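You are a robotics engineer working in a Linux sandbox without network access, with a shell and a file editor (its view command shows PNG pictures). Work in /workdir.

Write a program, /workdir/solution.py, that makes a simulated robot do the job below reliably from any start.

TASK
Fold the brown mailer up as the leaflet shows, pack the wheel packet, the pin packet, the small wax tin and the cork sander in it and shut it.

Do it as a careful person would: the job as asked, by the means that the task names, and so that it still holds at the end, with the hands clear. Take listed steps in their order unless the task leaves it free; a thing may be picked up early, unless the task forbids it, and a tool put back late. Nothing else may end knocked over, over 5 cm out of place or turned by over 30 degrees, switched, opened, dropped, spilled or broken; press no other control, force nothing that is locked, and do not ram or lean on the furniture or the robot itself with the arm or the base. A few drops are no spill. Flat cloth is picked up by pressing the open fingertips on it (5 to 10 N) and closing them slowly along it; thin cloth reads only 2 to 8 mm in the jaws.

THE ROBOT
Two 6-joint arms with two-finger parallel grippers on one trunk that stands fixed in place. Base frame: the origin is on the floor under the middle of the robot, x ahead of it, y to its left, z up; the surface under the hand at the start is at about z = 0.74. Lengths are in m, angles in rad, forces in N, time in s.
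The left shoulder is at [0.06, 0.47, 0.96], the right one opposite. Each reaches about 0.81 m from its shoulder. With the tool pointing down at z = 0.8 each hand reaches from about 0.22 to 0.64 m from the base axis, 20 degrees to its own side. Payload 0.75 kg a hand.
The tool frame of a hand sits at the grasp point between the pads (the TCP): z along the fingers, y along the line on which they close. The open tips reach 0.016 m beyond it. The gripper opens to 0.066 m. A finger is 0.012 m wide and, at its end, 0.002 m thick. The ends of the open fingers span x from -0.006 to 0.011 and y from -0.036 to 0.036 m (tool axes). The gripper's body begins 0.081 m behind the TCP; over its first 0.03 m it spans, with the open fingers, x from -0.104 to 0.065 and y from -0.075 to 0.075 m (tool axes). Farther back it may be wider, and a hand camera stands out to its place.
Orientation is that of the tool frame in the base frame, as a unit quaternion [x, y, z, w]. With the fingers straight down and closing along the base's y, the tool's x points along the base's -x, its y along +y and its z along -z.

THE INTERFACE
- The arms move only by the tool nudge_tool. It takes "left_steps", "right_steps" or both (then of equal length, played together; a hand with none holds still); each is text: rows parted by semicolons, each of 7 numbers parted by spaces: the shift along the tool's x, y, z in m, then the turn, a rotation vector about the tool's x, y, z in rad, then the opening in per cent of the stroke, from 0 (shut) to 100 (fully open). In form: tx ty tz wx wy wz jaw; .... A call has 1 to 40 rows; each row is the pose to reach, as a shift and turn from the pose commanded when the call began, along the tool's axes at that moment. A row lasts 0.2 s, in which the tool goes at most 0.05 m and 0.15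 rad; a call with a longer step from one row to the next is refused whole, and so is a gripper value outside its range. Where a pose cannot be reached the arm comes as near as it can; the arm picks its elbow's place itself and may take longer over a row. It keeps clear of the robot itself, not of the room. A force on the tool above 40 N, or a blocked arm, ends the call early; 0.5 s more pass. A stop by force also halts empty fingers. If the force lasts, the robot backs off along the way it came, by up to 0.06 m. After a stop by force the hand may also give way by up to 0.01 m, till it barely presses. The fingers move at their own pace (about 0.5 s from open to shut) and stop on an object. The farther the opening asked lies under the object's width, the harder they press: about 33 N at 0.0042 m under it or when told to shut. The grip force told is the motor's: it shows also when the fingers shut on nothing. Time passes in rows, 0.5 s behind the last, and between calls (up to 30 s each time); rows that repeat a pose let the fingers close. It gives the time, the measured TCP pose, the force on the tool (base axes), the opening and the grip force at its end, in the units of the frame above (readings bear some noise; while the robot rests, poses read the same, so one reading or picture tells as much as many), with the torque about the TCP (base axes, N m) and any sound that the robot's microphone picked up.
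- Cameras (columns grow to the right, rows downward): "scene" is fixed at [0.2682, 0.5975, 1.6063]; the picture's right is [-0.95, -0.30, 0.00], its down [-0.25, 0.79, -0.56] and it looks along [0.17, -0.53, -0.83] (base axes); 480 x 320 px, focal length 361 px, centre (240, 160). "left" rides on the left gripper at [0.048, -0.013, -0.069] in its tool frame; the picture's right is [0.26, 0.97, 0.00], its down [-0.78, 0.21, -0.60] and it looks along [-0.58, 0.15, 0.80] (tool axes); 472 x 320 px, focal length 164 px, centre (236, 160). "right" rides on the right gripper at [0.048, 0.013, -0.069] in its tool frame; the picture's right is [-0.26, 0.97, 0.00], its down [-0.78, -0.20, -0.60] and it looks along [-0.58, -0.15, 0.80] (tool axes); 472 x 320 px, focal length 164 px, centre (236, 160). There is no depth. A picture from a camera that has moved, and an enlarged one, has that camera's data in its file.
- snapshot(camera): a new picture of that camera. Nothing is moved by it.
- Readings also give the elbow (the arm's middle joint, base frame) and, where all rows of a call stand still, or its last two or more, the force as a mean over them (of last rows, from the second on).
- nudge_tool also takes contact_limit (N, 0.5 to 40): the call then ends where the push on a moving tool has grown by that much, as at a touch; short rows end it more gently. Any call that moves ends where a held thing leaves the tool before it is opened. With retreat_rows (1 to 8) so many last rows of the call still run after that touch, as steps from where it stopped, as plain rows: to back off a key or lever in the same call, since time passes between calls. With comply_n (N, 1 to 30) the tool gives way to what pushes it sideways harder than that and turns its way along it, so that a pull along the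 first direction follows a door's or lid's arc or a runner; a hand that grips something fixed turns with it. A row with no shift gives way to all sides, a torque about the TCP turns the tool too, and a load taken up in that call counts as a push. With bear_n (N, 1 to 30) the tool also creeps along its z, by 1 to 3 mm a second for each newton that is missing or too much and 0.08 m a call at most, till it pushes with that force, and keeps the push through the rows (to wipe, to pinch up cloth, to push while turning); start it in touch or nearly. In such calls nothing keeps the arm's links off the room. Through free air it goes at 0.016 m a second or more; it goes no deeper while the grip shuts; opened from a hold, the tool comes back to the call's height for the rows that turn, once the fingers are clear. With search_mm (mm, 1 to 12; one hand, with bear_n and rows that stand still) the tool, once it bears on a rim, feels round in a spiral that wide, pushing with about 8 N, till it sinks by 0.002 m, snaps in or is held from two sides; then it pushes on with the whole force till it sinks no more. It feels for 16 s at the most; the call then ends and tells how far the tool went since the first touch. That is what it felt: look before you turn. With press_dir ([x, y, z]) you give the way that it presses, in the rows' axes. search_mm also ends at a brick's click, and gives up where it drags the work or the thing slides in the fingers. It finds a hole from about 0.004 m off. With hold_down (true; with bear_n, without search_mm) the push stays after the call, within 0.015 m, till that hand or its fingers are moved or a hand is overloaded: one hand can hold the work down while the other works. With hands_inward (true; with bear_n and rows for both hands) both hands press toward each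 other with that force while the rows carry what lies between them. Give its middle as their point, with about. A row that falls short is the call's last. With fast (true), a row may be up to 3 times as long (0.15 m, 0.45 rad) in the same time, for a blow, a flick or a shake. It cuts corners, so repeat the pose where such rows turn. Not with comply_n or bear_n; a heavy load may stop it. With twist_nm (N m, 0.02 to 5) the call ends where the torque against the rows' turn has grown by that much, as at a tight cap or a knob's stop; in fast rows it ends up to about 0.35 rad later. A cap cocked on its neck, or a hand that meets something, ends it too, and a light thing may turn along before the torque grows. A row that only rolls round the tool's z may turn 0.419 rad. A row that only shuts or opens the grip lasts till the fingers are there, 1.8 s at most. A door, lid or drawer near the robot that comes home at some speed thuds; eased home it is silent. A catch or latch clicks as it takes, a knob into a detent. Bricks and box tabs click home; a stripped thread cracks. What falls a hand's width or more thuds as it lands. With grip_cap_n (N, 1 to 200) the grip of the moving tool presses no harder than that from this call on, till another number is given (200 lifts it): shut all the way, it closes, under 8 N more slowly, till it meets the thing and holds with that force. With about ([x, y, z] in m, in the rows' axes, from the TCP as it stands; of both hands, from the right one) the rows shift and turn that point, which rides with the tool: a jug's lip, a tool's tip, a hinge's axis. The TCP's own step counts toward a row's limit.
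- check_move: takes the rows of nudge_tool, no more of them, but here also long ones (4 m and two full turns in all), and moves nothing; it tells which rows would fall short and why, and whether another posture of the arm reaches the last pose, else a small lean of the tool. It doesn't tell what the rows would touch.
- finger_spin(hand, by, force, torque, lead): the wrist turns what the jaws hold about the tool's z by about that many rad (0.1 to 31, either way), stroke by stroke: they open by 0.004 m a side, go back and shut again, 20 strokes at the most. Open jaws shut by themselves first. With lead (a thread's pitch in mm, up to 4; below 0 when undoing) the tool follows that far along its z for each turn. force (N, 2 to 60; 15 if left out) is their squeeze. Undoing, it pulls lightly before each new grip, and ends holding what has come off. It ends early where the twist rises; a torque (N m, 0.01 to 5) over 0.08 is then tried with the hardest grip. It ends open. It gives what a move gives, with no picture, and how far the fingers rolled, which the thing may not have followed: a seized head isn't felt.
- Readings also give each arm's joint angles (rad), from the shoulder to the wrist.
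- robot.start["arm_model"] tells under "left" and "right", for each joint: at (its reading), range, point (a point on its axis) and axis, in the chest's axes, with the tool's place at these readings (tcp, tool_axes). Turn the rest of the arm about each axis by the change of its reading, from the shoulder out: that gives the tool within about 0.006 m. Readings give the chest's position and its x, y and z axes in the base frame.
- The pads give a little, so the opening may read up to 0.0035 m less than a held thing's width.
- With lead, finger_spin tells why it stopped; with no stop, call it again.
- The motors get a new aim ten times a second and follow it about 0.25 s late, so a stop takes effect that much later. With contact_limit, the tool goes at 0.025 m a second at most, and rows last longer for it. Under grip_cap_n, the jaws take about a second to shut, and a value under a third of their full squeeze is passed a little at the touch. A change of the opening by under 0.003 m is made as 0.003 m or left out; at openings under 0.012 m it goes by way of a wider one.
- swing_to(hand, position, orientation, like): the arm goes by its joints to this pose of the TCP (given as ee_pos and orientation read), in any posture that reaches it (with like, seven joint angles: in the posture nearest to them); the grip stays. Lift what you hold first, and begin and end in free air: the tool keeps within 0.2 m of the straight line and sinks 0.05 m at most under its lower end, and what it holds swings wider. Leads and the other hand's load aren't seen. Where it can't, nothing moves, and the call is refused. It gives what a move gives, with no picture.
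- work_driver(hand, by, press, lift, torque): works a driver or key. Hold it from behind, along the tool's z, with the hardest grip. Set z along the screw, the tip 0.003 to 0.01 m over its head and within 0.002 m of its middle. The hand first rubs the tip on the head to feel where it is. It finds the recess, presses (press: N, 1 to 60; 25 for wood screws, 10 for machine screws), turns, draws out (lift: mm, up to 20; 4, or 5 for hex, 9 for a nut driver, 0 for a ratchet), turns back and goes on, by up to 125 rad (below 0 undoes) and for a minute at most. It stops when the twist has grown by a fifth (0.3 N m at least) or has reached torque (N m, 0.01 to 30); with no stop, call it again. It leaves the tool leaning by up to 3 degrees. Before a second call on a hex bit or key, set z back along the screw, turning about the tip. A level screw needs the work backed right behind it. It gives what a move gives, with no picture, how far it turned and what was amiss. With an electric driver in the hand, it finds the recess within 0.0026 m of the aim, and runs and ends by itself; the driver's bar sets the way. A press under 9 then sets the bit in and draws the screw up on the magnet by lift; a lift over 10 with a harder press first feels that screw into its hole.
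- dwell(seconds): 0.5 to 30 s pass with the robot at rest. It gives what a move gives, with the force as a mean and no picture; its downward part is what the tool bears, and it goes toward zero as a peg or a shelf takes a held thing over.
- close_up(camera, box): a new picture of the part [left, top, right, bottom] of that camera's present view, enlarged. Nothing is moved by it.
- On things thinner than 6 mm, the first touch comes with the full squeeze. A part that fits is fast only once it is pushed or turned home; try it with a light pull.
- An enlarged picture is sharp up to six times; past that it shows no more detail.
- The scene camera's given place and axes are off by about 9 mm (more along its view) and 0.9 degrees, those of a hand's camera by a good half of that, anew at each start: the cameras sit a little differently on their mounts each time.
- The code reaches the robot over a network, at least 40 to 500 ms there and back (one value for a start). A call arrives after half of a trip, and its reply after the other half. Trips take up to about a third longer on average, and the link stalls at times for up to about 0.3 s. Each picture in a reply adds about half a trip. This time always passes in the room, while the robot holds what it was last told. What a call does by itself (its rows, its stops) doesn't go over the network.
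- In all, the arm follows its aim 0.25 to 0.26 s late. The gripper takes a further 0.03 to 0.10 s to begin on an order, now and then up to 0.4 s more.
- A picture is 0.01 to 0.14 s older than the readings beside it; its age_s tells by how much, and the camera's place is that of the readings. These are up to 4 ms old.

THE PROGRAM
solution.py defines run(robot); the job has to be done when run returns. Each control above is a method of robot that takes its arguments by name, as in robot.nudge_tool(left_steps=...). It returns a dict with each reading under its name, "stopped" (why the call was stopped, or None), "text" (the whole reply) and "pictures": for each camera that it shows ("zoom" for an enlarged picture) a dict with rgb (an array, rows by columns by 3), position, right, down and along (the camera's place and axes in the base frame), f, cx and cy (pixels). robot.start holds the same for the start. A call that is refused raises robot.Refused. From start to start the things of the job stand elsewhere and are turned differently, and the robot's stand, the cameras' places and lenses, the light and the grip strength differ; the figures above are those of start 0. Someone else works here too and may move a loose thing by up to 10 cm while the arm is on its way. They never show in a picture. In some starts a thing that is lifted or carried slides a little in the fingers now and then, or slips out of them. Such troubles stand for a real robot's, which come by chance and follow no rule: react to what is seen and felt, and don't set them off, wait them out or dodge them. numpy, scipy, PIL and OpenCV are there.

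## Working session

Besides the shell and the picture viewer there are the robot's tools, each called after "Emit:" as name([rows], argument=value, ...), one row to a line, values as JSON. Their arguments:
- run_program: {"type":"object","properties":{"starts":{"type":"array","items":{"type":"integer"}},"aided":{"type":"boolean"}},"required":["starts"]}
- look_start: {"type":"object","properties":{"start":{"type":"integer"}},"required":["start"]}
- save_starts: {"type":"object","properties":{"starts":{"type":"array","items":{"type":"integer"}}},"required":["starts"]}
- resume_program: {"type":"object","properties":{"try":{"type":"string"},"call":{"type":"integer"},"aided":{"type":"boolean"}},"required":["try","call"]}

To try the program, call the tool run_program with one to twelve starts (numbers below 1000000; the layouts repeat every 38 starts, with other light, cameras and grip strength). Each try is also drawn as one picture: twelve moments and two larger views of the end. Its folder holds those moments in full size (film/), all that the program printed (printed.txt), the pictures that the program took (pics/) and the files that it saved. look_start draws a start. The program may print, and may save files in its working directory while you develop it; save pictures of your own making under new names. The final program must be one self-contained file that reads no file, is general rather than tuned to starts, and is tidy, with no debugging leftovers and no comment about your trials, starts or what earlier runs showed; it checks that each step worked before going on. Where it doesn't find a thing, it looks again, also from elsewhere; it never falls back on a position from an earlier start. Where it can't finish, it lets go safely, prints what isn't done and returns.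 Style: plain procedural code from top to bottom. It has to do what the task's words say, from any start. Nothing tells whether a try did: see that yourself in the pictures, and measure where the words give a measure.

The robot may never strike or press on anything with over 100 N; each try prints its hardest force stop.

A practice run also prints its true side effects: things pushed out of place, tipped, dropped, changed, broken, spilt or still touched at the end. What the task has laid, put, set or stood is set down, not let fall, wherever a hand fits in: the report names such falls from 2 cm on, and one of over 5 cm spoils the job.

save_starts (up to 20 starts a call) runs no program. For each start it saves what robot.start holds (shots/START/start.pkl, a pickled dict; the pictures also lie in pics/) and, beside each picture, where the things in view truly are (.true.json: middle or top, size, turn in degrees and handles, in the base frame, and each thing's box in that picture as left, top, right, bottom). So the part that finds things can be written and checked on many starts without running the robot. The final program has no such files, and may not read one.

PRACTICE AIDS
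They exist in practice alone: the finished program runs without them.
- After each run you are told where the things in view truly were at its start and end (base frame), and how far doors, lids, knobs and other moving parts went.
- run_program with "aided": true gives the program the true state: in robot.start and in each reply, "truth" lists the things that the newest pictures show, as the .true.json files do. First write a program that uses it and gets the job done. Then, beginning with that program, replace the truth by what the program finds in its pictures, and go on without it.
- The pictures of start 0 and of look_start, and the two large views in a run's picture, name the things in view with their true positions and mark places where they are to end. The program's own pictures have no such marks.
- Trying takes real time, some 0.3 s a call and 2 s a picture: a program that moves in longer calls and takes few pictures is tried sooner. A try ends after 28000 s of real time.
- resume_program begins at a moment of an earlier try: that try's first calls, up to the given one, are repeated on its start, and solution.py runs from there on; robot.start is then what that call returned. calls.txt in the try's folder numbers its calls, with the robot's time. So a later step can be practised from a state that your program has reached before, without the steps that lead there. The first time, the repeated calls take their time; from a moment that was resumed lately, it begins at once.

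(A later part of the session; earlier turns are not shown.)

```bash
def roll_side(su):
    """Raise the outer wall, roll the inner wall over the ears and squeeze the two together."""
    approach(wrap_pose(su, *WRAP[0]), D(su * 0.05, 0, 0.015), 0.08)
    follow('left', [wrap_pose(su, *row) for row in stages(WRAP, 5)])
    BOX.update({named('outer', su): 90, named('top', su): 80, named('inner', su): 100})
    follow('left', [squeeze_pose(su, -17, 40, 25, 15)], 0.004, 0.04)  # so tilted, the inner finger lifts the tabs over the base
    grip('left', S['left']['jaw'], 18)
    follow('left', [squeeze_pose(su, -17, 40, 25 + (15 - spare) / 4, spare) for spare in range(14, -5, -1)])
    grip('left', 0, 18)
    follow('left', [(*squeeze_pose(su, tilt, 50 + 0.6 * tilt, 28, 0)[:2], 0) for tilt in range(-16, 1)])
    for force in (10, 16, 22, 22):
        bear('left', [(*aim('left'), 0)] * 5, force)
    grip('left', 24)
    away('left', UP * 0.07 - aim('left')[1][:, 2] * 0.03)


def press_tabs(su):
    P = W(su * 88, -30, 62)
    travel('left', P + UP * 0.05, handy('left', P, leaning(D(0, 1, 0), 5), D(0, 1, 0)), 0)
    land('left', P)
    for force in (12, 22):
        bear('left', [(*aim('left'), 0)] * 8, force)
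    away('left', UP * 0.06)
    BOX.update({named('top', su): 90, named('inner', su): 90, 'back': 88, 'front': 89})


def finish_side(su):
    """Roll the side wall over and press it until both tabs have clicked into the base."""
    side = [named(panel, su) for panel in ('outer', 'top', 'inner')]
    clicks = S.setdefault(named('clicks', su), S['clicks'])
    for _ in range(7):
        rolled = BOX[side[0]] > 82 and BOX[side[1]] + BOX[side[2]] > 160
        if rolled and S['clicks'] >= clicks + 2:
            return
        hold_down(-su)
        if rolled:
            press_tabs(su)
        else:
            roll_side(su)
        look(*side, 'back', su=su)
    raise Trouble('the tabs would not click home')


def move_mailer(su, *stations):
    """Slide the mailer through the stations by its finished wall on the side su."""
    for _ in range(4):
        if stands_at(*stations[-1]):
            return
        park('right')
        look(su=su)
        approach((W(su * 90, -18, 34), frame(leaning(D(0, 1, 0), 6), D(1, 0, 0)), 36), UP * 0.04)
        pinch(9)
        for station in stations:
            if station is stations[-1] or not stands_at(*stations[-1], 1, 100):
                carry(*station)
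        grip('left', 36)
        away('left', UP * 0.07)
        look(su=su)
    raise Trouble('the mailer would not slide into place')


E
cat > lid.py <<'E'
# ---------------------------------------------------------------- wings, flap and lid

def across(a, b, z):
    """The hand pointing along z, one fingertip at b and the other over or under a."""
    d = a - b
    d = d - UP * (d @ z) / z[2]
    return b + d / 2, frame(z, -d), np.linalg.norm(d) * 1000


def lid_angles(**angles):
    return {'back': BOX['back'], 'lid': BOX['lid'], **angles}


def twist_pose(su, angle, loose=0):
    """One finger in front of the lid, the other behind the wing."""
    wing = named('wing', su)
    angles = lid_angles(**{wing: angle})
    a = on_panel('lid', (su * np.interp(angle, [0, 40], [64, 55]), 185), angles, -10 - loose)
    b = on_panel(wing, (su * 116, 186), angles, np.interp(angle, [0, 90], [13, 3]) + loose)
    return across(a, b, leaning(D(-su * 0.5, 1, 0), 24))


def wing_pose(su, angle):
    """One finger behind the lid, the other outside the wing."""
    wing = named('wing', su)
    angles, off = lid_angles(**{wing: angle}), 8 * np.cos(np.radians(angle / 2))
    a, b = on_panel('lid', (su * 56, 190), angles, off), on_panel(wing, (su * 112, 190), angles, off)
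    return across(a, b, unit(D(-su * np.interp(angle, [40, 110], [0.25, 0.45]), -np.interp(angle, [40, 150], [0.24, 0]), -1)))


def fold_wing(su):
    """Twist the wing half way in, then squeeze it flat onto the lid, so that it springs back square."""
    wing = named('wing', su)
    for _ in range(5):
        if BOX[wing] > 82:
            return
        hold_down(-su)
        if BOX[wing] < 35:
            approach(twist_pose(su, 0, 10), D(su * 0.05, 0, 0), 0.02)
            follow('left', [twist_pose(su, e) for e in range(0, 116, 5)] + [twist_pose(su, e, 3) for e in range(100, 39, -10)])
            away('left', UP * 0.045 + D(0, -0.015, 0))
            away('left', D(su * 0.08, 0, 0))
            BOX[wing] = 55
        else:
            approach(wing_pose(su, 35), D(su * 0.02, 0.025, 0), 0.02)
            follow('left', [wing_pose(su, e) for e in [*range(40, 173, 3), *range(160, 59, -10)]])
            away('left', D(su * 0.05, 0.03, 0.03))
            BOX[wing] = 92
        look(wing, su=su)
    raise Trouble('a wing would not stay in')


def crease_pose(lid, flap, jaw=0):
    """The fingers along the flap, their tips near its crease."""
    return panel_pose(('flap', (0, 238), (0, -1), -1), lid_angles(lid=lid, flap=flap), jaw)


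def crease_flap():
    for _ in range(4):
        if BOX['flap'] > 42:
            return
        hold_down(1, (87, -26), 38)
        start = BOX['lid'], BOX['flap']
        approach(crease_pose(*start, 40), D(-0.1, 0, 0), 0.02)
        pinch(CARD)
        lead([crease_pose(*row) for row in stages([start, (-6, max(20, start[1])), (-14, 60), (-16, 112)], 10)])
        grip('left', 20)
        follow('left', [crease_pose(*row, 24) for row in stages([(-16, 112), (-3, 55)], 10)])
        away('left', -aim('left')[1][:, 2] * 0.06)
        BOX['flap'] = 54
        look('lid', 'flap')
    raise Trouble('the flap would not stay bent')


def flap_pose(lid, flap, tilt, wide=0):
    """One fingertip on the flap, the other on the lid or behind it."""
    angles = lid_angles(lid=lid, flap=flap)
    b = on_panel('flap', (0, 254.3), angles, 0.5)
    R = frame(leaning(D(0, 1, 0), tilt), D(0, 1, 0))
    normal = D(*fold(angles)['lid'][0][:, 2])
    gap = min(56, 1000 * (on_panel('lid', (0, 200), angles, 0.5) - b) @ normal / (R[:, 1] @ normal) + np.interp(flap, [40, 95], [20, 0]))
    return b + R[:, 1] * (gap - wide) / 2000, R, gap + wide


TUCK = [(-3, 35, -18), (4, 60, -20), (14, 85, -24), (20, 105, -18), (24, 135, -3), (28, 135, 1),  # lid, flap, the hand's tilt
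        (52, 135, 25), (62, 132, 32), (71, 122, 36)]


def tuck_flap():
    """Squeeze the flap toward the lid and bring the lid down, so that the flap enters behind the front wall."""
    hold_down(1, (87, -26), 38)
    P, R, jaw = flap_pose(*TUCK[0])
    approach((P, R, jaw), -R[:, 2] * 0.03, 0.03)
    follow('left', [flap_pose(*row) for row in stages(TUCK[:6], 6)])
    BOX.update(lid=28, flap=120)
    park('right')
    follow('left', [flap_pose(*row) for row in stages(TUCK[5:], 6)] + [flap_pose(*TUCK[-1], wide) for wide in (8, 16, 24, 30)])
    away('left', UP * 0.07)
    BOX.update(lid=71, flap=100)


def press_lid():
    P = W(0, -38, 62)
    R = handy('left', P, leaning(D(0, 1, 0), 5), D(1, 0, 0))
    travel('left', P + UP * 0.08, R, 40)
    follow('left', [(P + UP * z, R, 40) for z in np.arange(0.05, 0.001, -0.003)])
    bear('left', [(*aim('left'), 40)] * 8, 10)
    away('left', UP * 0.08)
    BOX.update(lid=90, flap=90)


def shut_lid():
    for _ in range(6):
        if BOX['lid'] > 86 and BOX['flap'] > 80:
            return
        if BOX['lid'] > 58 and BOX['flap'] > 80:
            press_lid()
        else:
            tuck_flap()
        look('lid', 'flap')
    raise Trouble('the lid would not stay shut')


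E
cat > pack.py <<'E'
# ---------------------------------------------------------------- packing

SPOTS = {  # where each thing goes in the mailer, and the tilt that keeps the hand off the lid
    'small wax tin': (34, 24, 28), 'pin packet': (-26, 27, 28), 'wheel packet': (-29.5, -18, 4), 'cork sander': (31.5, -17, 4)}


def bare_share(views, middle, radii):
    """How much of some rings round middle shows the bare table."""
    X = middle + np.array([(r * np.cos(a), r * np.sin(a), 0) for r in radii for a in np.arange(0, 6.28, 0.2)])
    cameras = [camera(view) for view in views]
    return np.any([sample(view['card'], pixels(view, (X - at) @ axes)) < -0.5 for view, (at, axes) in zip(views, cameras)], axis=0).mean()


def in_mailer(place):
    u, v, _ = (place - W(0, 4, 0)) @ box_frame()[1] * 1000
    return abs(u) < 71 and abs(v) < 43


def spot_thing(h, name, middle, radius, distance):
    """Look for a thing round middle from three sides; notes its place if it is there."""
    park('right' if h == 'left' else 'left')
    views = [view for turn in (0, 80, -80) for view in gaze(h, middle, yawed(turn) @ (middle - shoulder(h)), 20, distance)]
    if not views:
        return False
    top = TABLE + GOODS[name][2] / 1000
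    _, place, yaw = max((match_thing(views, name, np.array([*middle[:2], top + z]), radius, range(0, 180, 10), 2) for z in (0, BOARD)),
                        key=lambda match: match[0])
    place[2] = top + (CARD / 1000 if in_mailer(place) else 0 if bare_share(views, place, [0.04]) > 0.55 else BOARD)
    score, place, yaw = match_thing(views, name, place, 10, yaw + np.arange(-9, 10, 1.5), 1)
    rival = {'cork sander': 'small wax tin', 'small wax tin': 'cork sander'}.get(name)
    if score < 0.35 or rival and match_thing(views, rival, place, 14, range(0, 180, 10), 1)[0] > score:
        return False
    THINGS[name] = place, yaw
    return True


def find_thing(name):
    """Look where the thing was last, or else all over the table."""
    for wide in (None, (0.4, -0.13), (0.38, 0.15), (0.4, -0.3), (0.38, 0.33), (0.4, -0.05)):
        if wide and not spot_thing('left' if wide[1] > 0.05 else 'right', name, np.array([*wide, TABLE]), 200, 0.32):
            continue
        if name in THINGS:
            place = THINGS.pop(name)[0]
            if spot_thing('left' if place[1] > 0.05 else 'right', name, place, 120, 0.23):
                return
    raise Trouble('the %s was not found' % name)


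def grip_point(name):
    return THINGS[name][0] - UP * (GOODS[name][2] - 9) / 1000


def route(h, name, R0, ahead, P1, R1, width):
    """The poses that carry a thing from where it lies by way of ahead to P1, or None if the arm can't do that."""
    P0, turn = grip_point(name), turn_of(R1 @ R0.T)
    start = np.array([*P0[:2], max(ahead[2], P0[2] + 0.02)])
    points = [(P0, R0)] + [(start + (ahead - start) * s, rotv(turn * s) @ R0) for s in np.linspace(0, 1, 25)] + [(P1, R1)]
    if not all(easy(h, *point) for point in points) or room(h, reading_for(h, P0, R0), min(66, width + 14), surroundings(h, name)) < 0.001:
        return None
    return [(*point, 0) for point in points]


def route_in(name):
    """How the left hand can put the thing into the mailer: gripped end to end, which will be along the mailer."""
    (u, v, tilt), (length, width, _) = SPOTS[name], GOODS[name]
    R1 = frame(leaning(D(0, 1, 0), tilt), D(1, 0, 0))
    turn = (THINGS[name][1] - BOX['yaw'] + 90) % 180 - 90
    for turn in (0, 40, -40, 80, -80) if length == width else (turn, turn - 180 * np.sign(turn)):
        points = route('left', name, yawed(turn) @ R1, W(u, min(v - 25 * (tilt > 10), 0), 82), W(u, v, CARD + 8.5), R1, length)
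        if points:
            return points, length
    return None


def route_over(name):
    """How the right hand can bring the thing to a bare place that the left hand reaches."""
    views = gaze('right', np.array([0.37, 0.1, TABLE]), np.array([0.5, 1, 0]), 30, 0.28)
    spots = [np.array([x, y, TABLE]) for y in (0.12, 0.14, 0.1, 0.16) for x in (0.35, 0.33, 0.37, 0.31, 0.39, 0.41)]
    spots = [spot for spot in spots if views and bare_share(views, spot, [0.015, 0.03, 0.045]) > 0.97]
    (length, width, _), yaw = GOODS[name], THINGS[name][1]
    for tilt in (10, 20, 0, 30):
        for closing in (90, -90, 0, 180):
            for spot in spots:
                for lean, heading in [(lean, BOX['yaw'] + k) for lean in (90, -90) for k in (0, 180, 30, 210, -30, 150)]:
                    R0 = frame(leaning(yawed(yaw + closing + lean)[:, 0], tilt), yawed(yaw + closing)[:, 0])
                    R1, across_it = yawed(heading - yaw) @ R0, width if closing % 180 else length
                    points = easy('right', spot, R1) and route('right', name, R0, spot + UP * 0.053, spot + UP * 0.0085, R1, across_it)
                    if points:
                        return points, across_it
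    raise Trouble('the %s is out of reach' % name)


def move_thing(h, name, points, width):
    """Pick the thing up, carry it through the points and set it down. Gives False if it wasn't there or slipped."""
    (place, yaw), (P, R, _) = THINGS[name], points[0]
    park('right' if h == 'left' else 'left')
    travel(h, P - R[:, 2] * 0.05, R, min(66, width + 20))
    score, seen, _ = match_thing([snapshot(h)], name, place, 30, yaw + np.arange(-6, 7, 3), 1)
    if score < 0.2 or np.linalg.norm(seen - place) > 0.007:
        return False
    go(h, P - R[:, 2] * 0.02, step=0.015, learn=True)
    go(h, P, jaw=min(66, width + 14), step=0.008)
    held = abs(grip(h, 0, 18) - width + 1.5) < 4
    if held:
        held = play(h, line(h, points[1:-1], 0.02)) and play(h, line(h, points[-1:], 0.008)) and abs(S[h]['gap'] * 1000 - width + 1.5) < 4
    P1, R1 = aim(h)
    THINGS[name] = np.array([*P1[:2], points[-1][0][2] + 0.009]), yaw + np.degrees(turn_of(R1 @ R.T)[2])
    grip(h, min(66, width + 6), 18)
    away(h, -R1[:, 2] * 0.08)
    return held


def pack(name):
    for _ in range(9):
        find_thing(name)
        if in_mailer(THINGS[name][0]):
            return
        if not route_in(name):
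            move_thing('right', name, *route_over(name))
            continue
        move_thing('left', name, *route_in(name))
        look()
    raise Trouble('the %s would not go in' % name)


E
cat > main.py <<'E'
# ---------------------------------------------------------------- the job

def free_hands():
    """Let go of the card and draw both hands back."""
    for h in SIDE:
        try:
            settle(h)
            if tip(h)[2] < TABLE + 0.24:
                grip(h, min(66, S[h]['gap'] * 1000 + 12))
                away(h, UP * 0.02 - aim(h)[1][:, 2] * 0.05)
            park(h)
        except Trouble as trouble:
            print('While drawing the %s hand back: %s' % (h, trouble))


def steps():
    first, second, packing, last = (0.41, 0.31, -122), (0.39, 0.24, 75), (0.39, 0.34, 75), (0.40, 0.23, -88)
    x = np.clip(BOX['x'] - 0.03, 0.31, 0.39)  # drawn no nearer to the leaflet than it lay
    return [('slide the blank into place', slide_blank, x),
            ('raise the back wall', raise_wall, 'back', (x, 0.32, -88), (0.40, 0.31, -100)),
            ('raise the front wall', raise_wall, 'front', (0.40, 0.31, -112), (0.40, 0.31, -112)),
            ('fold the left ears in', fold_ears, -1),
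            ('raise the left outer wall', start_side, -1, first),
            ('roll the left inner wall over', finish_side, -1),
            ('turn the mailer round', move_mailer, -1, (0.43, 0.30, 145), second),
            ('fold the right ears in', fold_ears, 1),
            ('raise the right outer wall', start_side, 1, second),
            ('roll the right inner wall over', finish_side, 1),
            ('make room beside the mailer', move_mailer, 1, packing),
            *[('pack the ' + name, pack, name) for name in SPOTS],
            ('bring the mailer back', move_mailer, 1, second),
            ('fold the right wing', fold_wing, 1),
            ('turn the mailer back', move_mailer, -1, (0.43, 0.28, -10), last),
            ('fold the left wing', fold_wing, -1),
            ('fold the flap', crease_flap),
            ('shut the lid', shut_lid)]


def attempt(step, *args):
    """Do a step; after trouble, draw back, look again and go on from what is found."""
    for again in range(3):
        try:
            if again:
                look(*CREASES)
            step(*args)
            return True
        except Trouble as trouble:
            print('Trouble:', trouble)
            free_hands()
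    return False


def run(robot):
    begin(robot)
    try:
        calibrate()
    except Trouble as trouble:
        print('Nothing is done:', trouble)
        return
    job = steps()
    while job and attempt(*job[0][1:]):
        job.pop(0)
    free_hands()
    print('Not done: ' + '; '.join(step[0] for step in job) if job else 'The mailer is folded, packed and shut.')
E
cat > dbg.py <<'E'


# ---- development only ----
import pickle, sys, os, io, zlib
np.set_printoptions(precision=1, suppress=True, linewidth=200)
LOG=[]; TR={}; SEEN=[]; LAST={}; N=[0]; VIEWS=[]
OUT=open('out.txt','w')
_print=print
def print(*a):
    OUT.write(' '.join(str(x) for x in a)+'\n'); OUT.flush()
    if str(a[0]).startswith(('Trouble','Not','The mailer')): _print(*a)
SHORT={'front wall':'front','back wall':'back','lid':'lid','tuck flap':'flap'}
for _s,_t in(('left','L'),('right','R')):
    SHORT.update({_s+' outer wall':'outer'+_t,_s+' wall top':'top'+_t,_s+' inner wall':'inner'+_t,_s+' front ear':'earF'+_t,_s+' back ear':'earB'+_t,_s+' lid wing':'wing'+_t})
def _truth(r):
    if 'truth' in r:
        SEEN.clear()
        for t in r['truth']:
            n=t['name'].replace('brown mailer ',''); n=SHORT.get(n,n); TR[n]=t; SEEN.append(n)
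def chain():
    f=sys._getframe(2); o=[]
    while f and f.f_code.co_name not in('attempt','run'):
        if f.f_code.co_name[0]!='_' and f.f_code.co_name not in('call','play','<listcomp>'): o.append(f.f_code.co_name)
        f=f.f_back
    return o[::-1]
def boxerr():
    m=TR.get('brown mailer')
    if not m or 'brown mailer' not in SEEN: return ''
    d=(np.array(m['centre'])-W(0,0,1.5))@box_frame()[1]*1000
    return '| box %.0f %.0f %.0f y%.0f t%d'%(*d,(m['yaw']-BOX['yaw']+180)%360-180,m['tilt'])
def changed():
    o=[]
    for n in SEEN:
        if 'now' in TR[n]:
            if abs(TR[n]['now']-LAST.get(n,0))>1.5: o.append('%s=%.0f'%(n,TR[n]['now'])); LAST[n]=TR[n]['now']
        elif n in GOODS:
            c=np.array(TR[n]['centre'])
            if n in LAST and abs(c-LAST[n]).max()>.003: o.append('%s=%s y%.0f t%d'%(n,np.round((c-W(0,0,0))@box_frame()[1]*1000),TR[n]['yaw'],TR[n]['tilt'])); LAST[n]=c
            LAST.setdefault(n,c)
    return ' '.join(o)
_call0=call
def call(name,**args):
    r=_call0(name,**args); _truth(r); N[0]+=1; c=chain()
    if name=='nudge_tool' or name=='swing_to':
        h=args.get('hand') or ('left' if 'left_steps' in args else 'right'); ch=changed()
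        extra=' '.join([l for l in r['text'].split('\n') if l.startswith('heard')]+([r['stopped'][:110]] if r['stopped'] else [])+([r['text'][r['text'].index('out of reach'):][50:150]] if 'out of reach' in r['text'] else []))
        if ch or extra or not ('travel' in c or 'land' in c or 'settle' in c):
            print('  #%d'%N[0],'>'.join(c[1:] or c),h[0],(tip(h)-W(0,0,0))@box_frame()[1]*1000,'F%d,%d,%d'%tuple(S[h]['f']@box_frame()[1]),'g%.1f'%(S[h]['gap']*1000),boxerr(),ch,extra)
    return r
_as_view0=as_view
def as_view(h,picture):
    v=_as_view0(h,picture); v['n']=N[0]
    VIEWS.append(dict(n=N[0],h=h,q=v['q'],gap=S[h]['gap'],chain=chain(),picture={k:x for k,x in picture.items() if k!='rgb'},png=cv2.imencode('.png',picture['rgb'])[1],truth={k:TR[k] for k in SEEN},box=dict(BOX),things=dict(THINGS)))
    return v
STATES={}
def _keep(tag):
    STATES[N[0]]=dict(tag=tag,BOX=dict(BOX),THINGS=dict(THINGS),S={k:({a:np.copy(b) for a,b in v.items()} if k in SIDE else v) for k,v in S.items() if k!='robot'})
_fit0=fit_mailer
def fit_mailer(views,loose):
    e=dict(BOX); ok=_fit0(views,loose); LOG.append(dict(views=[v['n'] for v in views],loose=loose,expected=e,got=dict(BOX),ok=ok))
    bad=' '.join('%s=%.0f(%.0f)'%(n,BOX[n],TR[n]['now']) if n in SEEN else '%s=%.0f'%(n,BOX[n]) for n in CREASES if (n in loose and len(loose)<8) or (n in SEEN and abs(BOX[n]-TR[n]['now'])>5))
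    print('#%d LOOK'%N[0],'ok' if ok else 'BAD',agreement(views),'%.3f %.3f %.1f'%(BOX['x'],BOX['y'],BOX['yaw']),boxerr(),bad); _keep('look')
    return ok
_match0=match_thing
def match_thing(views,name,middle,radius,yaws,grain):
    r=_match0(views,name,middle,radius,yaws,grain); t=TR.get(name)
    print('#%d MATCH'%N[0],name,len(views),radius,'%.2f'%r[0],r[1]*1000,'%.0f'%r[2],*(['err',(r[1]-t['centre'])*1000-[0,0,9],'%.0f'%((r[2]-t['yaw']+90)%180-90)] if t else []))
    return r
_attempt0=attempt
def attempt(step,*args):
    print('#%d STEP'%N[0],step.__name__,*args); _keep('step'); return _attempt0(step,*args)
_cal0=calibrate
def calibrate():
    _cal0(); print('#%d CAL'%N[0],'%.3f %.3f %.1f'%(BOX['x'],BOX['y'],BOX['yaw']),boxerr(),*[np.degrees(S[h]['off']) for h in SIDE])
def save(): pickle.dump(dict(fits=LOG,views=VIEWS,states=STATES,cal={h:{k:S[h][k] for k in('off','mount','casts')} for h in SIDE}),open('log.pkl','wb'))
_run0=run; _steps0=steps
RESUME=None; FIRST=0; UPTO=99
def steps(): return _steps0()[FIRST:UPTO]
def run(robot):
    global calibrate,begin
    if RESUME:
        def begin(robot):
            S.update(robot=robot); st=pickle.loads(RESUME); N[0]=st['n']
            for k,v in st['S'].items(): S[k]={a:(list(b) if a=='casts' else tuple(b) if a=='cmd' else b) for a,b in v.items()} if k in SIDE else v
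            BOX.update(st['BOX']); THINGS.update(st['THINGS'])
        def calibrate(): pass
    try: _run0(robot)
    finally: save()
E
sed -i "s/{a:np.copy(b) for a,b in v.items()}/copy.deepcopy(v)/; s/import pickle, sys, os, io, zlib/import pickle, sys, copy/" dbg.py
sed -i "s/S\[k\]={a:(list(b) if a=='casts' else tuple(b) if a=='cmd' else b) for a,b in v.items()} if k in SIDE else v/S[k]=v/" dbg.py
cat > /workdir/src/mk.py <<'E'
"""mk.py [final] | [upto=N] [run=R start=S call=N first=K]  -> solution.py"""
import sys,pickle,glob,py_compile
o=dict(a.split('=') if '=' in a else (a,1) for a in sys.argv[1:])
src=''.join(open('/workdir/src/%s.py'%f).read() for f in 'head kin arm model sight goods roam work pack lid main'.split())
if 'final' not in o:
    src+=open('/workdir/src/dbg.py').read()
    if 'upto' in o: src+='UPTO=%s\n'%o['upto']
    if 'run' in o:
        d=glob.glob('/workdir/runs/%03d_start%s'%(int(o['run']),o.get('start','*')))[0]; L=pickle.load(open(d+'/log.pkl','rb'))['states']
        n=int(o['call']); st=dict(L[n],n=n)
        src+='FIRST=%s\nRESUME=%r\n'%(o['first'],pickle.dumps(st,2))
    if 'extra' in o: src+=open(o['extra']).read()
open('/workdir/solution.py','w').write(src); py_compile.compile('/workdir/solution.py',doraise=True)
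E
cat > /workdir/src/mock.py <<'E'
"""ideal robot, no vision: python3 src/mock.py STARTS"""
import sys,os,pickle,json,time,numpy as np
from scipy.spatial.transform import Rotation as Rot
sys.path.insert(0,'/workdir/dev')
from clear import hand
from functools import lru_cache
from matplotlib_free import inside_dist
@lru_cache(None)
def cloud(gap):
    H=hand(gap); H={k:(v[v[:,2]<-28] if k[0]=='f' else v) for k,v in H.items()}
    H={k:v[np.unique(np.round(v/7).astype(int),axis=0,return_index=True)[1]] for k,v in H.items()}
    return np.concatenate(list(H.values())),np.concatenate([[k]*len(v) for k,v in H.items()])
def where():
    f=sys._getframe(); o=[]
    while f:
        if f.f_code.co_filename.endswith('solution.py') and f.f_code.co_name not in('run','play','call','attempt','follow','<listcomp>'): o.append(f.f_code.co_name)
        f=f.f_back
    return o[::-1]
def local(fn,key):
    f=sys._getframe()
    while f:
        if f.f_code.co_name==fn: return f.f_locals[key]
        f=f.f_back
def hits(G,P,R,gap,lim=5):
    c,B=G['box_frame'](); X,nm=cloud(int(gap/4)*4); X=X@(B.T@R).T+B.T@(P-c)*1000; out={}
    if X[:,2].min()>290: return {}
    for n,(Rn,t) in G['fold'](G['BOX']).items():
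        L=(X-t)@Rn; i=np.where(np.abs(L[:,2]-1.5)<1.5+lim)[0]
        if not len(i): continue
        d=np.hypot(inside_dist(n,G['PANELS'][n][3],L[i,:2]),np.maximum(np.abs(L[i,2]-1.5)-2.5,0))
        if d.min()<lim: out[nm[i[d.argmin()]]+'/'+n]=round(float(d.min()))
    return out
class Refused(Exception): pass
class Robot:
    Refused=Refused
    def __init__(s,st):
        s.start=pickle.load(open(f'/workdir/shots/{st}/start.pkl','rb')); s.th={}
        for c in ['scene','left','right']:
            for t in json.load(open(f'/workdir/shots/{st}/pics/000_{c}.true.json'))['things']: s.th[t['name']]=t
        s.a={h:[np.array(s.start[h+'_ee_pos']),Rot.from_quat(s.start[h+'_orientation']).as_matrix(),100] for h in('left','right')}
        s.t=0; s.n=0; s.said=set(); s.pics=0
    def rep(s,**k):
        s.n+=1; G=s.G; r={'stopped':None,'text':'heard: click, click' if 'press_tabs' in where() else '','t':s.t,'pictures':{}}
        for h,(p,R,j) in s.a.items():
            q=G['joints'](h,p,R); q=np.zeros(6) if q is None else q; P=local('land','P')
            gap=max(j*.00066,(local('pinch','thickness') or local('move_thing','width') or 2)/1000)
            if 'pinch_roll' in where() and 'grip' in where(): gap=.06
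            r.update({h+'_ee_pos':list(p),h+'_orientation':list(Rot.from_matrix(R).as_quat()),h+"_ft_force":[0,0,20*(P is not None and G['S'][h]['want'] is not None and local('land','z') is not None and local('land','z')<.001) if 'land' in where() and 'z' in landlocals() else 0],h+'_finger_gap':gap,h+'_joint angles':list(np.insert(q,2,0))})
        r.update(k); return r
    def nudge_tool(s,left_steps=None,right_steps=None,**o):
        G=s.G; w=where()
        for h,st in(('left',left_steps),('right',right_steps)):
            if not st: continue
            rows=np.array([[float(x) for x in r.split()] for r in st.split(';')]); assert len(rows)<=40
            p0,R0,_=s.a[h]; p,R=p0,R0; q0=G['joints'](h,p,R); bad=set(); near={}; other='left' if h=='right' else 'right'; O,ro=G['balls'](other,G['S'][other]['q'],G['S'][other]['jaw'])
            for r in rows:
                p1=p0+R0@r[:3]; R1=R0@Rot.from_rotvec(r[3:6]).as_matrix()
                assert np.linalg.norm(p1-p)<.0501 and Rot.from_matrix(R.T@R1).magnitude()<.1501 and 0<=r[6]<=100
                p,R=p1,R1; q=G['joints'](h,p,R)
                if q is None: bad.add('reach'); continue
                if q[4]<.22: bad.add('singular')
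                if q[4]>2.15 or abs(q[3])>3 or abs(q[5])>3 or q[1]>1.2 or q[2]>3.05 or q[1]<-1.8: bad.add('limit')
                if q0 is not None and abs(q-q0).max()>.4: bad.add('jump')
                q0=q; TP,TR=G['pose_of'](h,q+G['S'][h]['off'])
                for c in [(-.11,.02,-.125),(-.11,-.02,-.125),(-.1,.02,-.097),(-.1,-.02,-.097),(.065,0,-.08),(.02,.075,-.074),(.02,-.075,-.074),(-.018,.075,-.074),(-.018,-.075,-.074),(0,.04,-.2),(0,-.04,-.2),(.04,0,-.2),(-.04,0,-.2)]:
                    x=TP+TR@c
                    if x[2]<.744: bad.add('table')
                    if x[2]<.845 and x[0]<.185: bad.add('platform')
                    if x[0]-.3*(x[2]-.74)>.6: bad.add('leaflet')
                X,rr=G['balls'](h,q,r[6]*.66)
                if (np.linalg.norm(X[:,None]-O,axis=2)-ro-rr[:,None]).min()<.015: bad.add('otherarm')
                if os.environ.get('HIT') and not {'carry','grip','lead'}&set(w):
                    for k,v in hits(G,TP+TR@[.0025,0,.016],TR,r[6]*.66).items(): near[k]=min(v,near.get(k,9))
            if near: bad.add(' '.join('%s=%d'%k for k in near.items()))
            key=('>'.join(w),tuple(sorted(bad)))
            if bad and key not in s.said: s.said.add(key); print('  ',s.n+1,h,key[0],*bad,np.round(p,2),q if q is None else np.round(q,1))
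            s.a[h]=[p,R,rows[-1,6]]; s.t+=.2*len(rows)+.8
        return s.rep()
    def swing_to(s,hand,position,orientation,**o):
        s.a[hand][:2]=np.array(position),Rot.from_quat(orientation).as_matrix(); return s.rep()
    def dwell(s,seconds): s.t+=seconds; return s.rep()
    def snapshot(s,camera): s.pics+=1; return s.rep(pictures={camera:s.start['pictures'][camera]})
def landlocals():
    f=sys._getframe()
    while f.f_code.co_name!='land': f=f.f_back
    return f.f_locals
if __name__=='__main__':
    os.makedirs('/tmp/mock',exist_ok=True); os.chdir('/tmp/mock')
    for st in sys.argv[1:]:
        r=Robot(int(st)); G=r.G={}; exec(compile(open('/workdir/solution.py').read(),'/workdir/solution.py','exec'),G); t0=time.time()
        if 'brown mailer' not in r.th or any(n not in r.th for n in G['GOODS']): print('no truth',st); continue
        def cal():
            m=r.th['brown mailer']; G['BOX'].update(x=m['centre'][0],y=m['centre'][1],yaw=m['yaw']); G['park']('right')
            T=np.clip(G['W'](0,30,0),[.33,.14,0],[.4,.26,1]); n=len(G['survey']('left',T,G['ROUND']['left'])); G['park']('left'); k=len(G['survey']('right',T-[0,.1,0],G['ROUND']['right'])); G['park']('right')
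            if n<10 or k<6: print('   cal views',n,k)
        where_is={n:(np.array(r.th[n]['centre'])+[0,0,.009],r.th[n]['yaw']) for n in G['GOODS']}
        def match(views,name,middle,radius,yaws,grain):
            p,y=where_is[name]; return (.7 if abs(p-middle)[:2].max()*1000<=radius else 0),np.array([*p[:2],middle[2]]),y
        mv=G['move_thing']
        def move(h,name,*a):
            k=mv(h,name,*a); where_is[name]=G['THINGS'][name]; return k
        move.__code__=move.__code__.replace(co_name='move')
        fg=G['finger']
        G.update(calibrate=cal,as_view=lambda h,p:{},fit_mailer=lambda v,l:True,match_thing=match,move_thing=move,bare_share=lambda v,m,r_:float(m[1]>.08),
                 finger=lambda h,w:np.array([0,0,.743 if w@G['D'](1,0,0)>0 else .74 if local('heights','angle')<0 else .7407]),_print=lambda *a:print('  ',*a))
        if 'LOG' not in G: G['print']=lambda *a:print('  ',*a)
        G['run'](r); print('ok',st,r.n,'calls',r.pics,'pics',round(r.t),'s',round(time.time()-t0),'cpu')
E
cd /workdir; python3 src/mk.py final && HIT=1 python3 src/mock.py 36
```

```text
   146 left raise_wall>lift_wall>bend>lead jump limit [0.46 0.42 0.8 ] [-0.2  0.7  1.8  0.8  1.2  3.1]
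   147 left raise_wall>lift_wall>bend>lead limit [0.45 0.41 0.8 ] [-0.1  0.5  1.9  0.7  0.9  2.7]
   149 left raise_wall>lift_wall>bear f-/earBL=3 [0.44 0.41 0.79] [-0.1  0.5  2.   0.7  0.8  2.6]
   222 left raise_wall>lift_wall>take_ear>approach>go platform [0.32 0.48 0.76] [-0.6  0.5  2.5  1.3  0.8  1.1]
   232 left raise_wall>lift_wall>bear f+/earFL=2 lump/wingL=0 [0.42 0.41 0.79] [-0.   0.6  1.8  0.4  1.1 -0.9]
   233 left raise_wall>lift_wall>bear f+/earFL=4 lump/wingL=0 [0.42 0.41 0.79] [-0.   0.6  1.8  0.4  1.1 -0.9]
   262 left fold_ears>approach>go leaflet [0.54 0.46 0.81] [-0.2  0.9  1.1  0.6  1.6  0.8]
   263 left fold_ears>approach>go f+/earBL=3 [0.52 0.41 0.77] [-0.1  0.9  1.3  0.7  1.4  0.8]
   264 left fold_ears f+/earBL=2 [0.44 0.36 0.77] [0.  0.5 2.2 1.5 0.5 0.8]
   323 left finish_side>roll_side>approach>go leaflet [0.56 0.52 0.8 ] [-0.4  1.1  0.9  0.7  1.7  2.2]
   326 left finish_side>roll_side jump limit f-/outerL=0 f-/topL=0 f-/earBL=0 f-/innerL=3 [0.48 0.36 0.77] [ 0.3  0.5  2.3 -3.1  0.4 -0.5]
   327 left finish_side>roll_side>grip limit [0.48 0.36 0.77] [ 0.3  0.5  2.3 -3.1  0.4 -0.5]
   328 left finish_side>roll_side f-/outerL=0 f-/topL=1 f-/earBL=2 f+/innerL=0 limit [0.49 0.37 0.79] [ 0.2  0.4  2.3 -3.1  0.4 -0.5]
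   331 left finish_side>roll_side jump f-/outerL=0 f-/topL=0 f+/innerL=0 f-/earBL=0 f-/earFL=0 f+/topL=0 limit [0.48 0.37 0.78] [0.1 0.5 2.3 2.5 0.6 0.3]
   332 left finish_side>roll_side>bear f-/outerL=0 f+/topL=0 f+/innerL=0 f-/earBL=0 [0.49 0.37 0.79] [0.1 0.5 2.3 2.5 0.6 0.3]
   333 left finish_side>roll_side>bear f-/outerL=0 f+/topL=0 f+/innerL=0 f-/earFL=0 f-/earBL=0 [0.48 0.37 0.78] [0.1 0.5 2.3 2.5 0.6 0.3]
   334 left finish_side>roll_side>bear f-/outerL=0 f+/topL=0 f+/innerL=0 f-/earFL=4 f-/earBL=0 [0.48 0.37 0.78] [0.1 0.5 2.3 2.5 0.6 0.3]
   403 left fold_ears>approach>go f-/earBR=2 [0.36 0.39 0.77] [-0.2  0.6  2.1  0.8  1.   0.5]
   404 left fold_ears f-/earBR=3 f+/earBR=3 [0.39 0.31 0.77] [0.3 0.7 1.6 0.4 1.4 0.4]
   464 left finish_side>roll_side f+/earBR=3 [0.38 0.32 0.78] [0.4 0.8 1.5 0.1 1.6 0.1]
   465 left finish_side>roll_side f+/outerR=0 f+/topR=0 f+/earBR=0 f+/innerR=3 [0.38 0.33 0.78] [ 0.5  0.8  1.5 -0.1  1.6  0.3]
   467 left finish_side>roll_side f+/outerR=0 f+/topR=0 f+/earBR=3 f+/innerR=3 f-/innerR=1 [0.39 0.33 0.79] [ 0.4  0.8  1.5 -0.1  1.6  0.3]
   470 left finish_side>roll_side f+/outerR=0 f+/topR=0 f+/innerR=0 f+/earBR=0 f+/earFR=0 f-/innerR=0 [0.39 0.33 0.78] [0.4 0.9 1.3 0.1 1.8 0.1]
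   471 left finish_side>roll_side>bear f+/outerR=0 f+/topR=0 f-/innerR=0 f+/earFR=0 f+/earBR=0 [0.39 0.33 0.78] [0.4 0.9 1.3 0.1 1.8 0.1]
   840 left fold_wing f-/flap=0 [0.37 0.33 0.89] [ 0.3  0.3  1.8  0.2  1.4 -0.1]
   852 left fold_wing>approach>go f-/flap=0 [0.35 0.34 0.9 ] [ 0.3 -0.1  2.3  0.4  0.7 -0.5]
   853 left fold_wing f-/flap=0 f-/lid=0 f+/wingR=1 f-/wingR=2 [0.35 0.31 0.89] [ 0.2  0.1  2.1  0.5  1.  -1.9]
   854 left fold_wing f-/lid=0 f-/flap=0 f-/wingR=0 f+/flap=0 f+/wingR=1 [0.36 0.34 0.89] [ 0.2 -0.   2.3  0.4  0.8 -0.8]
   855 left fold_wing>away>go f-/flap=3 [0.34 0.39 0.92] [ 0.1 -0.2  2.3  0.4  1.  -1. ]
   918 left fold_wing f-/flap=0 f-/lid=1 f-/wingL=3 [0.45 0.3  0.89] [0.2 0.3 1.8 0.5 1.  1.6]
   919 left fold_wing f-/lid=0 f-/flap=0 f-/wingL=0 f+/flap=0 f+/wingL=2 [0.46 0.32 0.89] [0.2 0.4 1.6 0.3 1.3 0.7]
   932 left crease_flap>lead otherarm [0.46 0.23 0.9 ] [ 0.9  0.6  2.2 -2.2  1.4  1.3]
   933 left crease_flap>grip otherarm [0.46 0.23 0.9 ] [ 0.9  0.6  2.2 -2.2  1.4  1.3]
   934 left crease_flap otherarm [0.45 0.23 0.93] [ 0.8  0.2  2.1 -1.3  0.6  0.3]
   945 left shut_lid>tuck_flap f-/flap=2 f+/flap=0 f+/lid=0 [0.41 0.23 0.89] [ 0.6  0.3  1.7 -0.   1.1 -0.9]
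   946 right shut_lid>tuck_flap>park>away>go otherarm [0.39 0.13 0.87] [0.9 1.  0.9 0.7 0.7 2.1]
   948 right shut_lid>tuck_flap>park>travel otherarm [ 0.35 -0.35  0.97] [ 0.4 -0.1  2.   0.   1.2  0. ]
   949 left shut_lid>tuck_flap f+/lid=0 f+/flap=0 [0.35 0.23 0.82] [ 1.   0.3  2.3 -1.2  0.6  0.5]
   958 left shut_lid>press_lid f-/lid=2 f+/flap=0 f+/lid=0 [0.36 0.23 0.82] [ 0.7  0.3  2.  -0.1  0.8  0.8]
   959 left shut_lid>press_lid>bear f+/lid=0 f+/flap=0 [0.36 0.23 0.82] [ 0.7  0.3  2.  -0.1  0.8  0.8]
   The mailer is folded, packed and shut.
ok 36 975 calls 164 pics 1728 s 21 cpu
```

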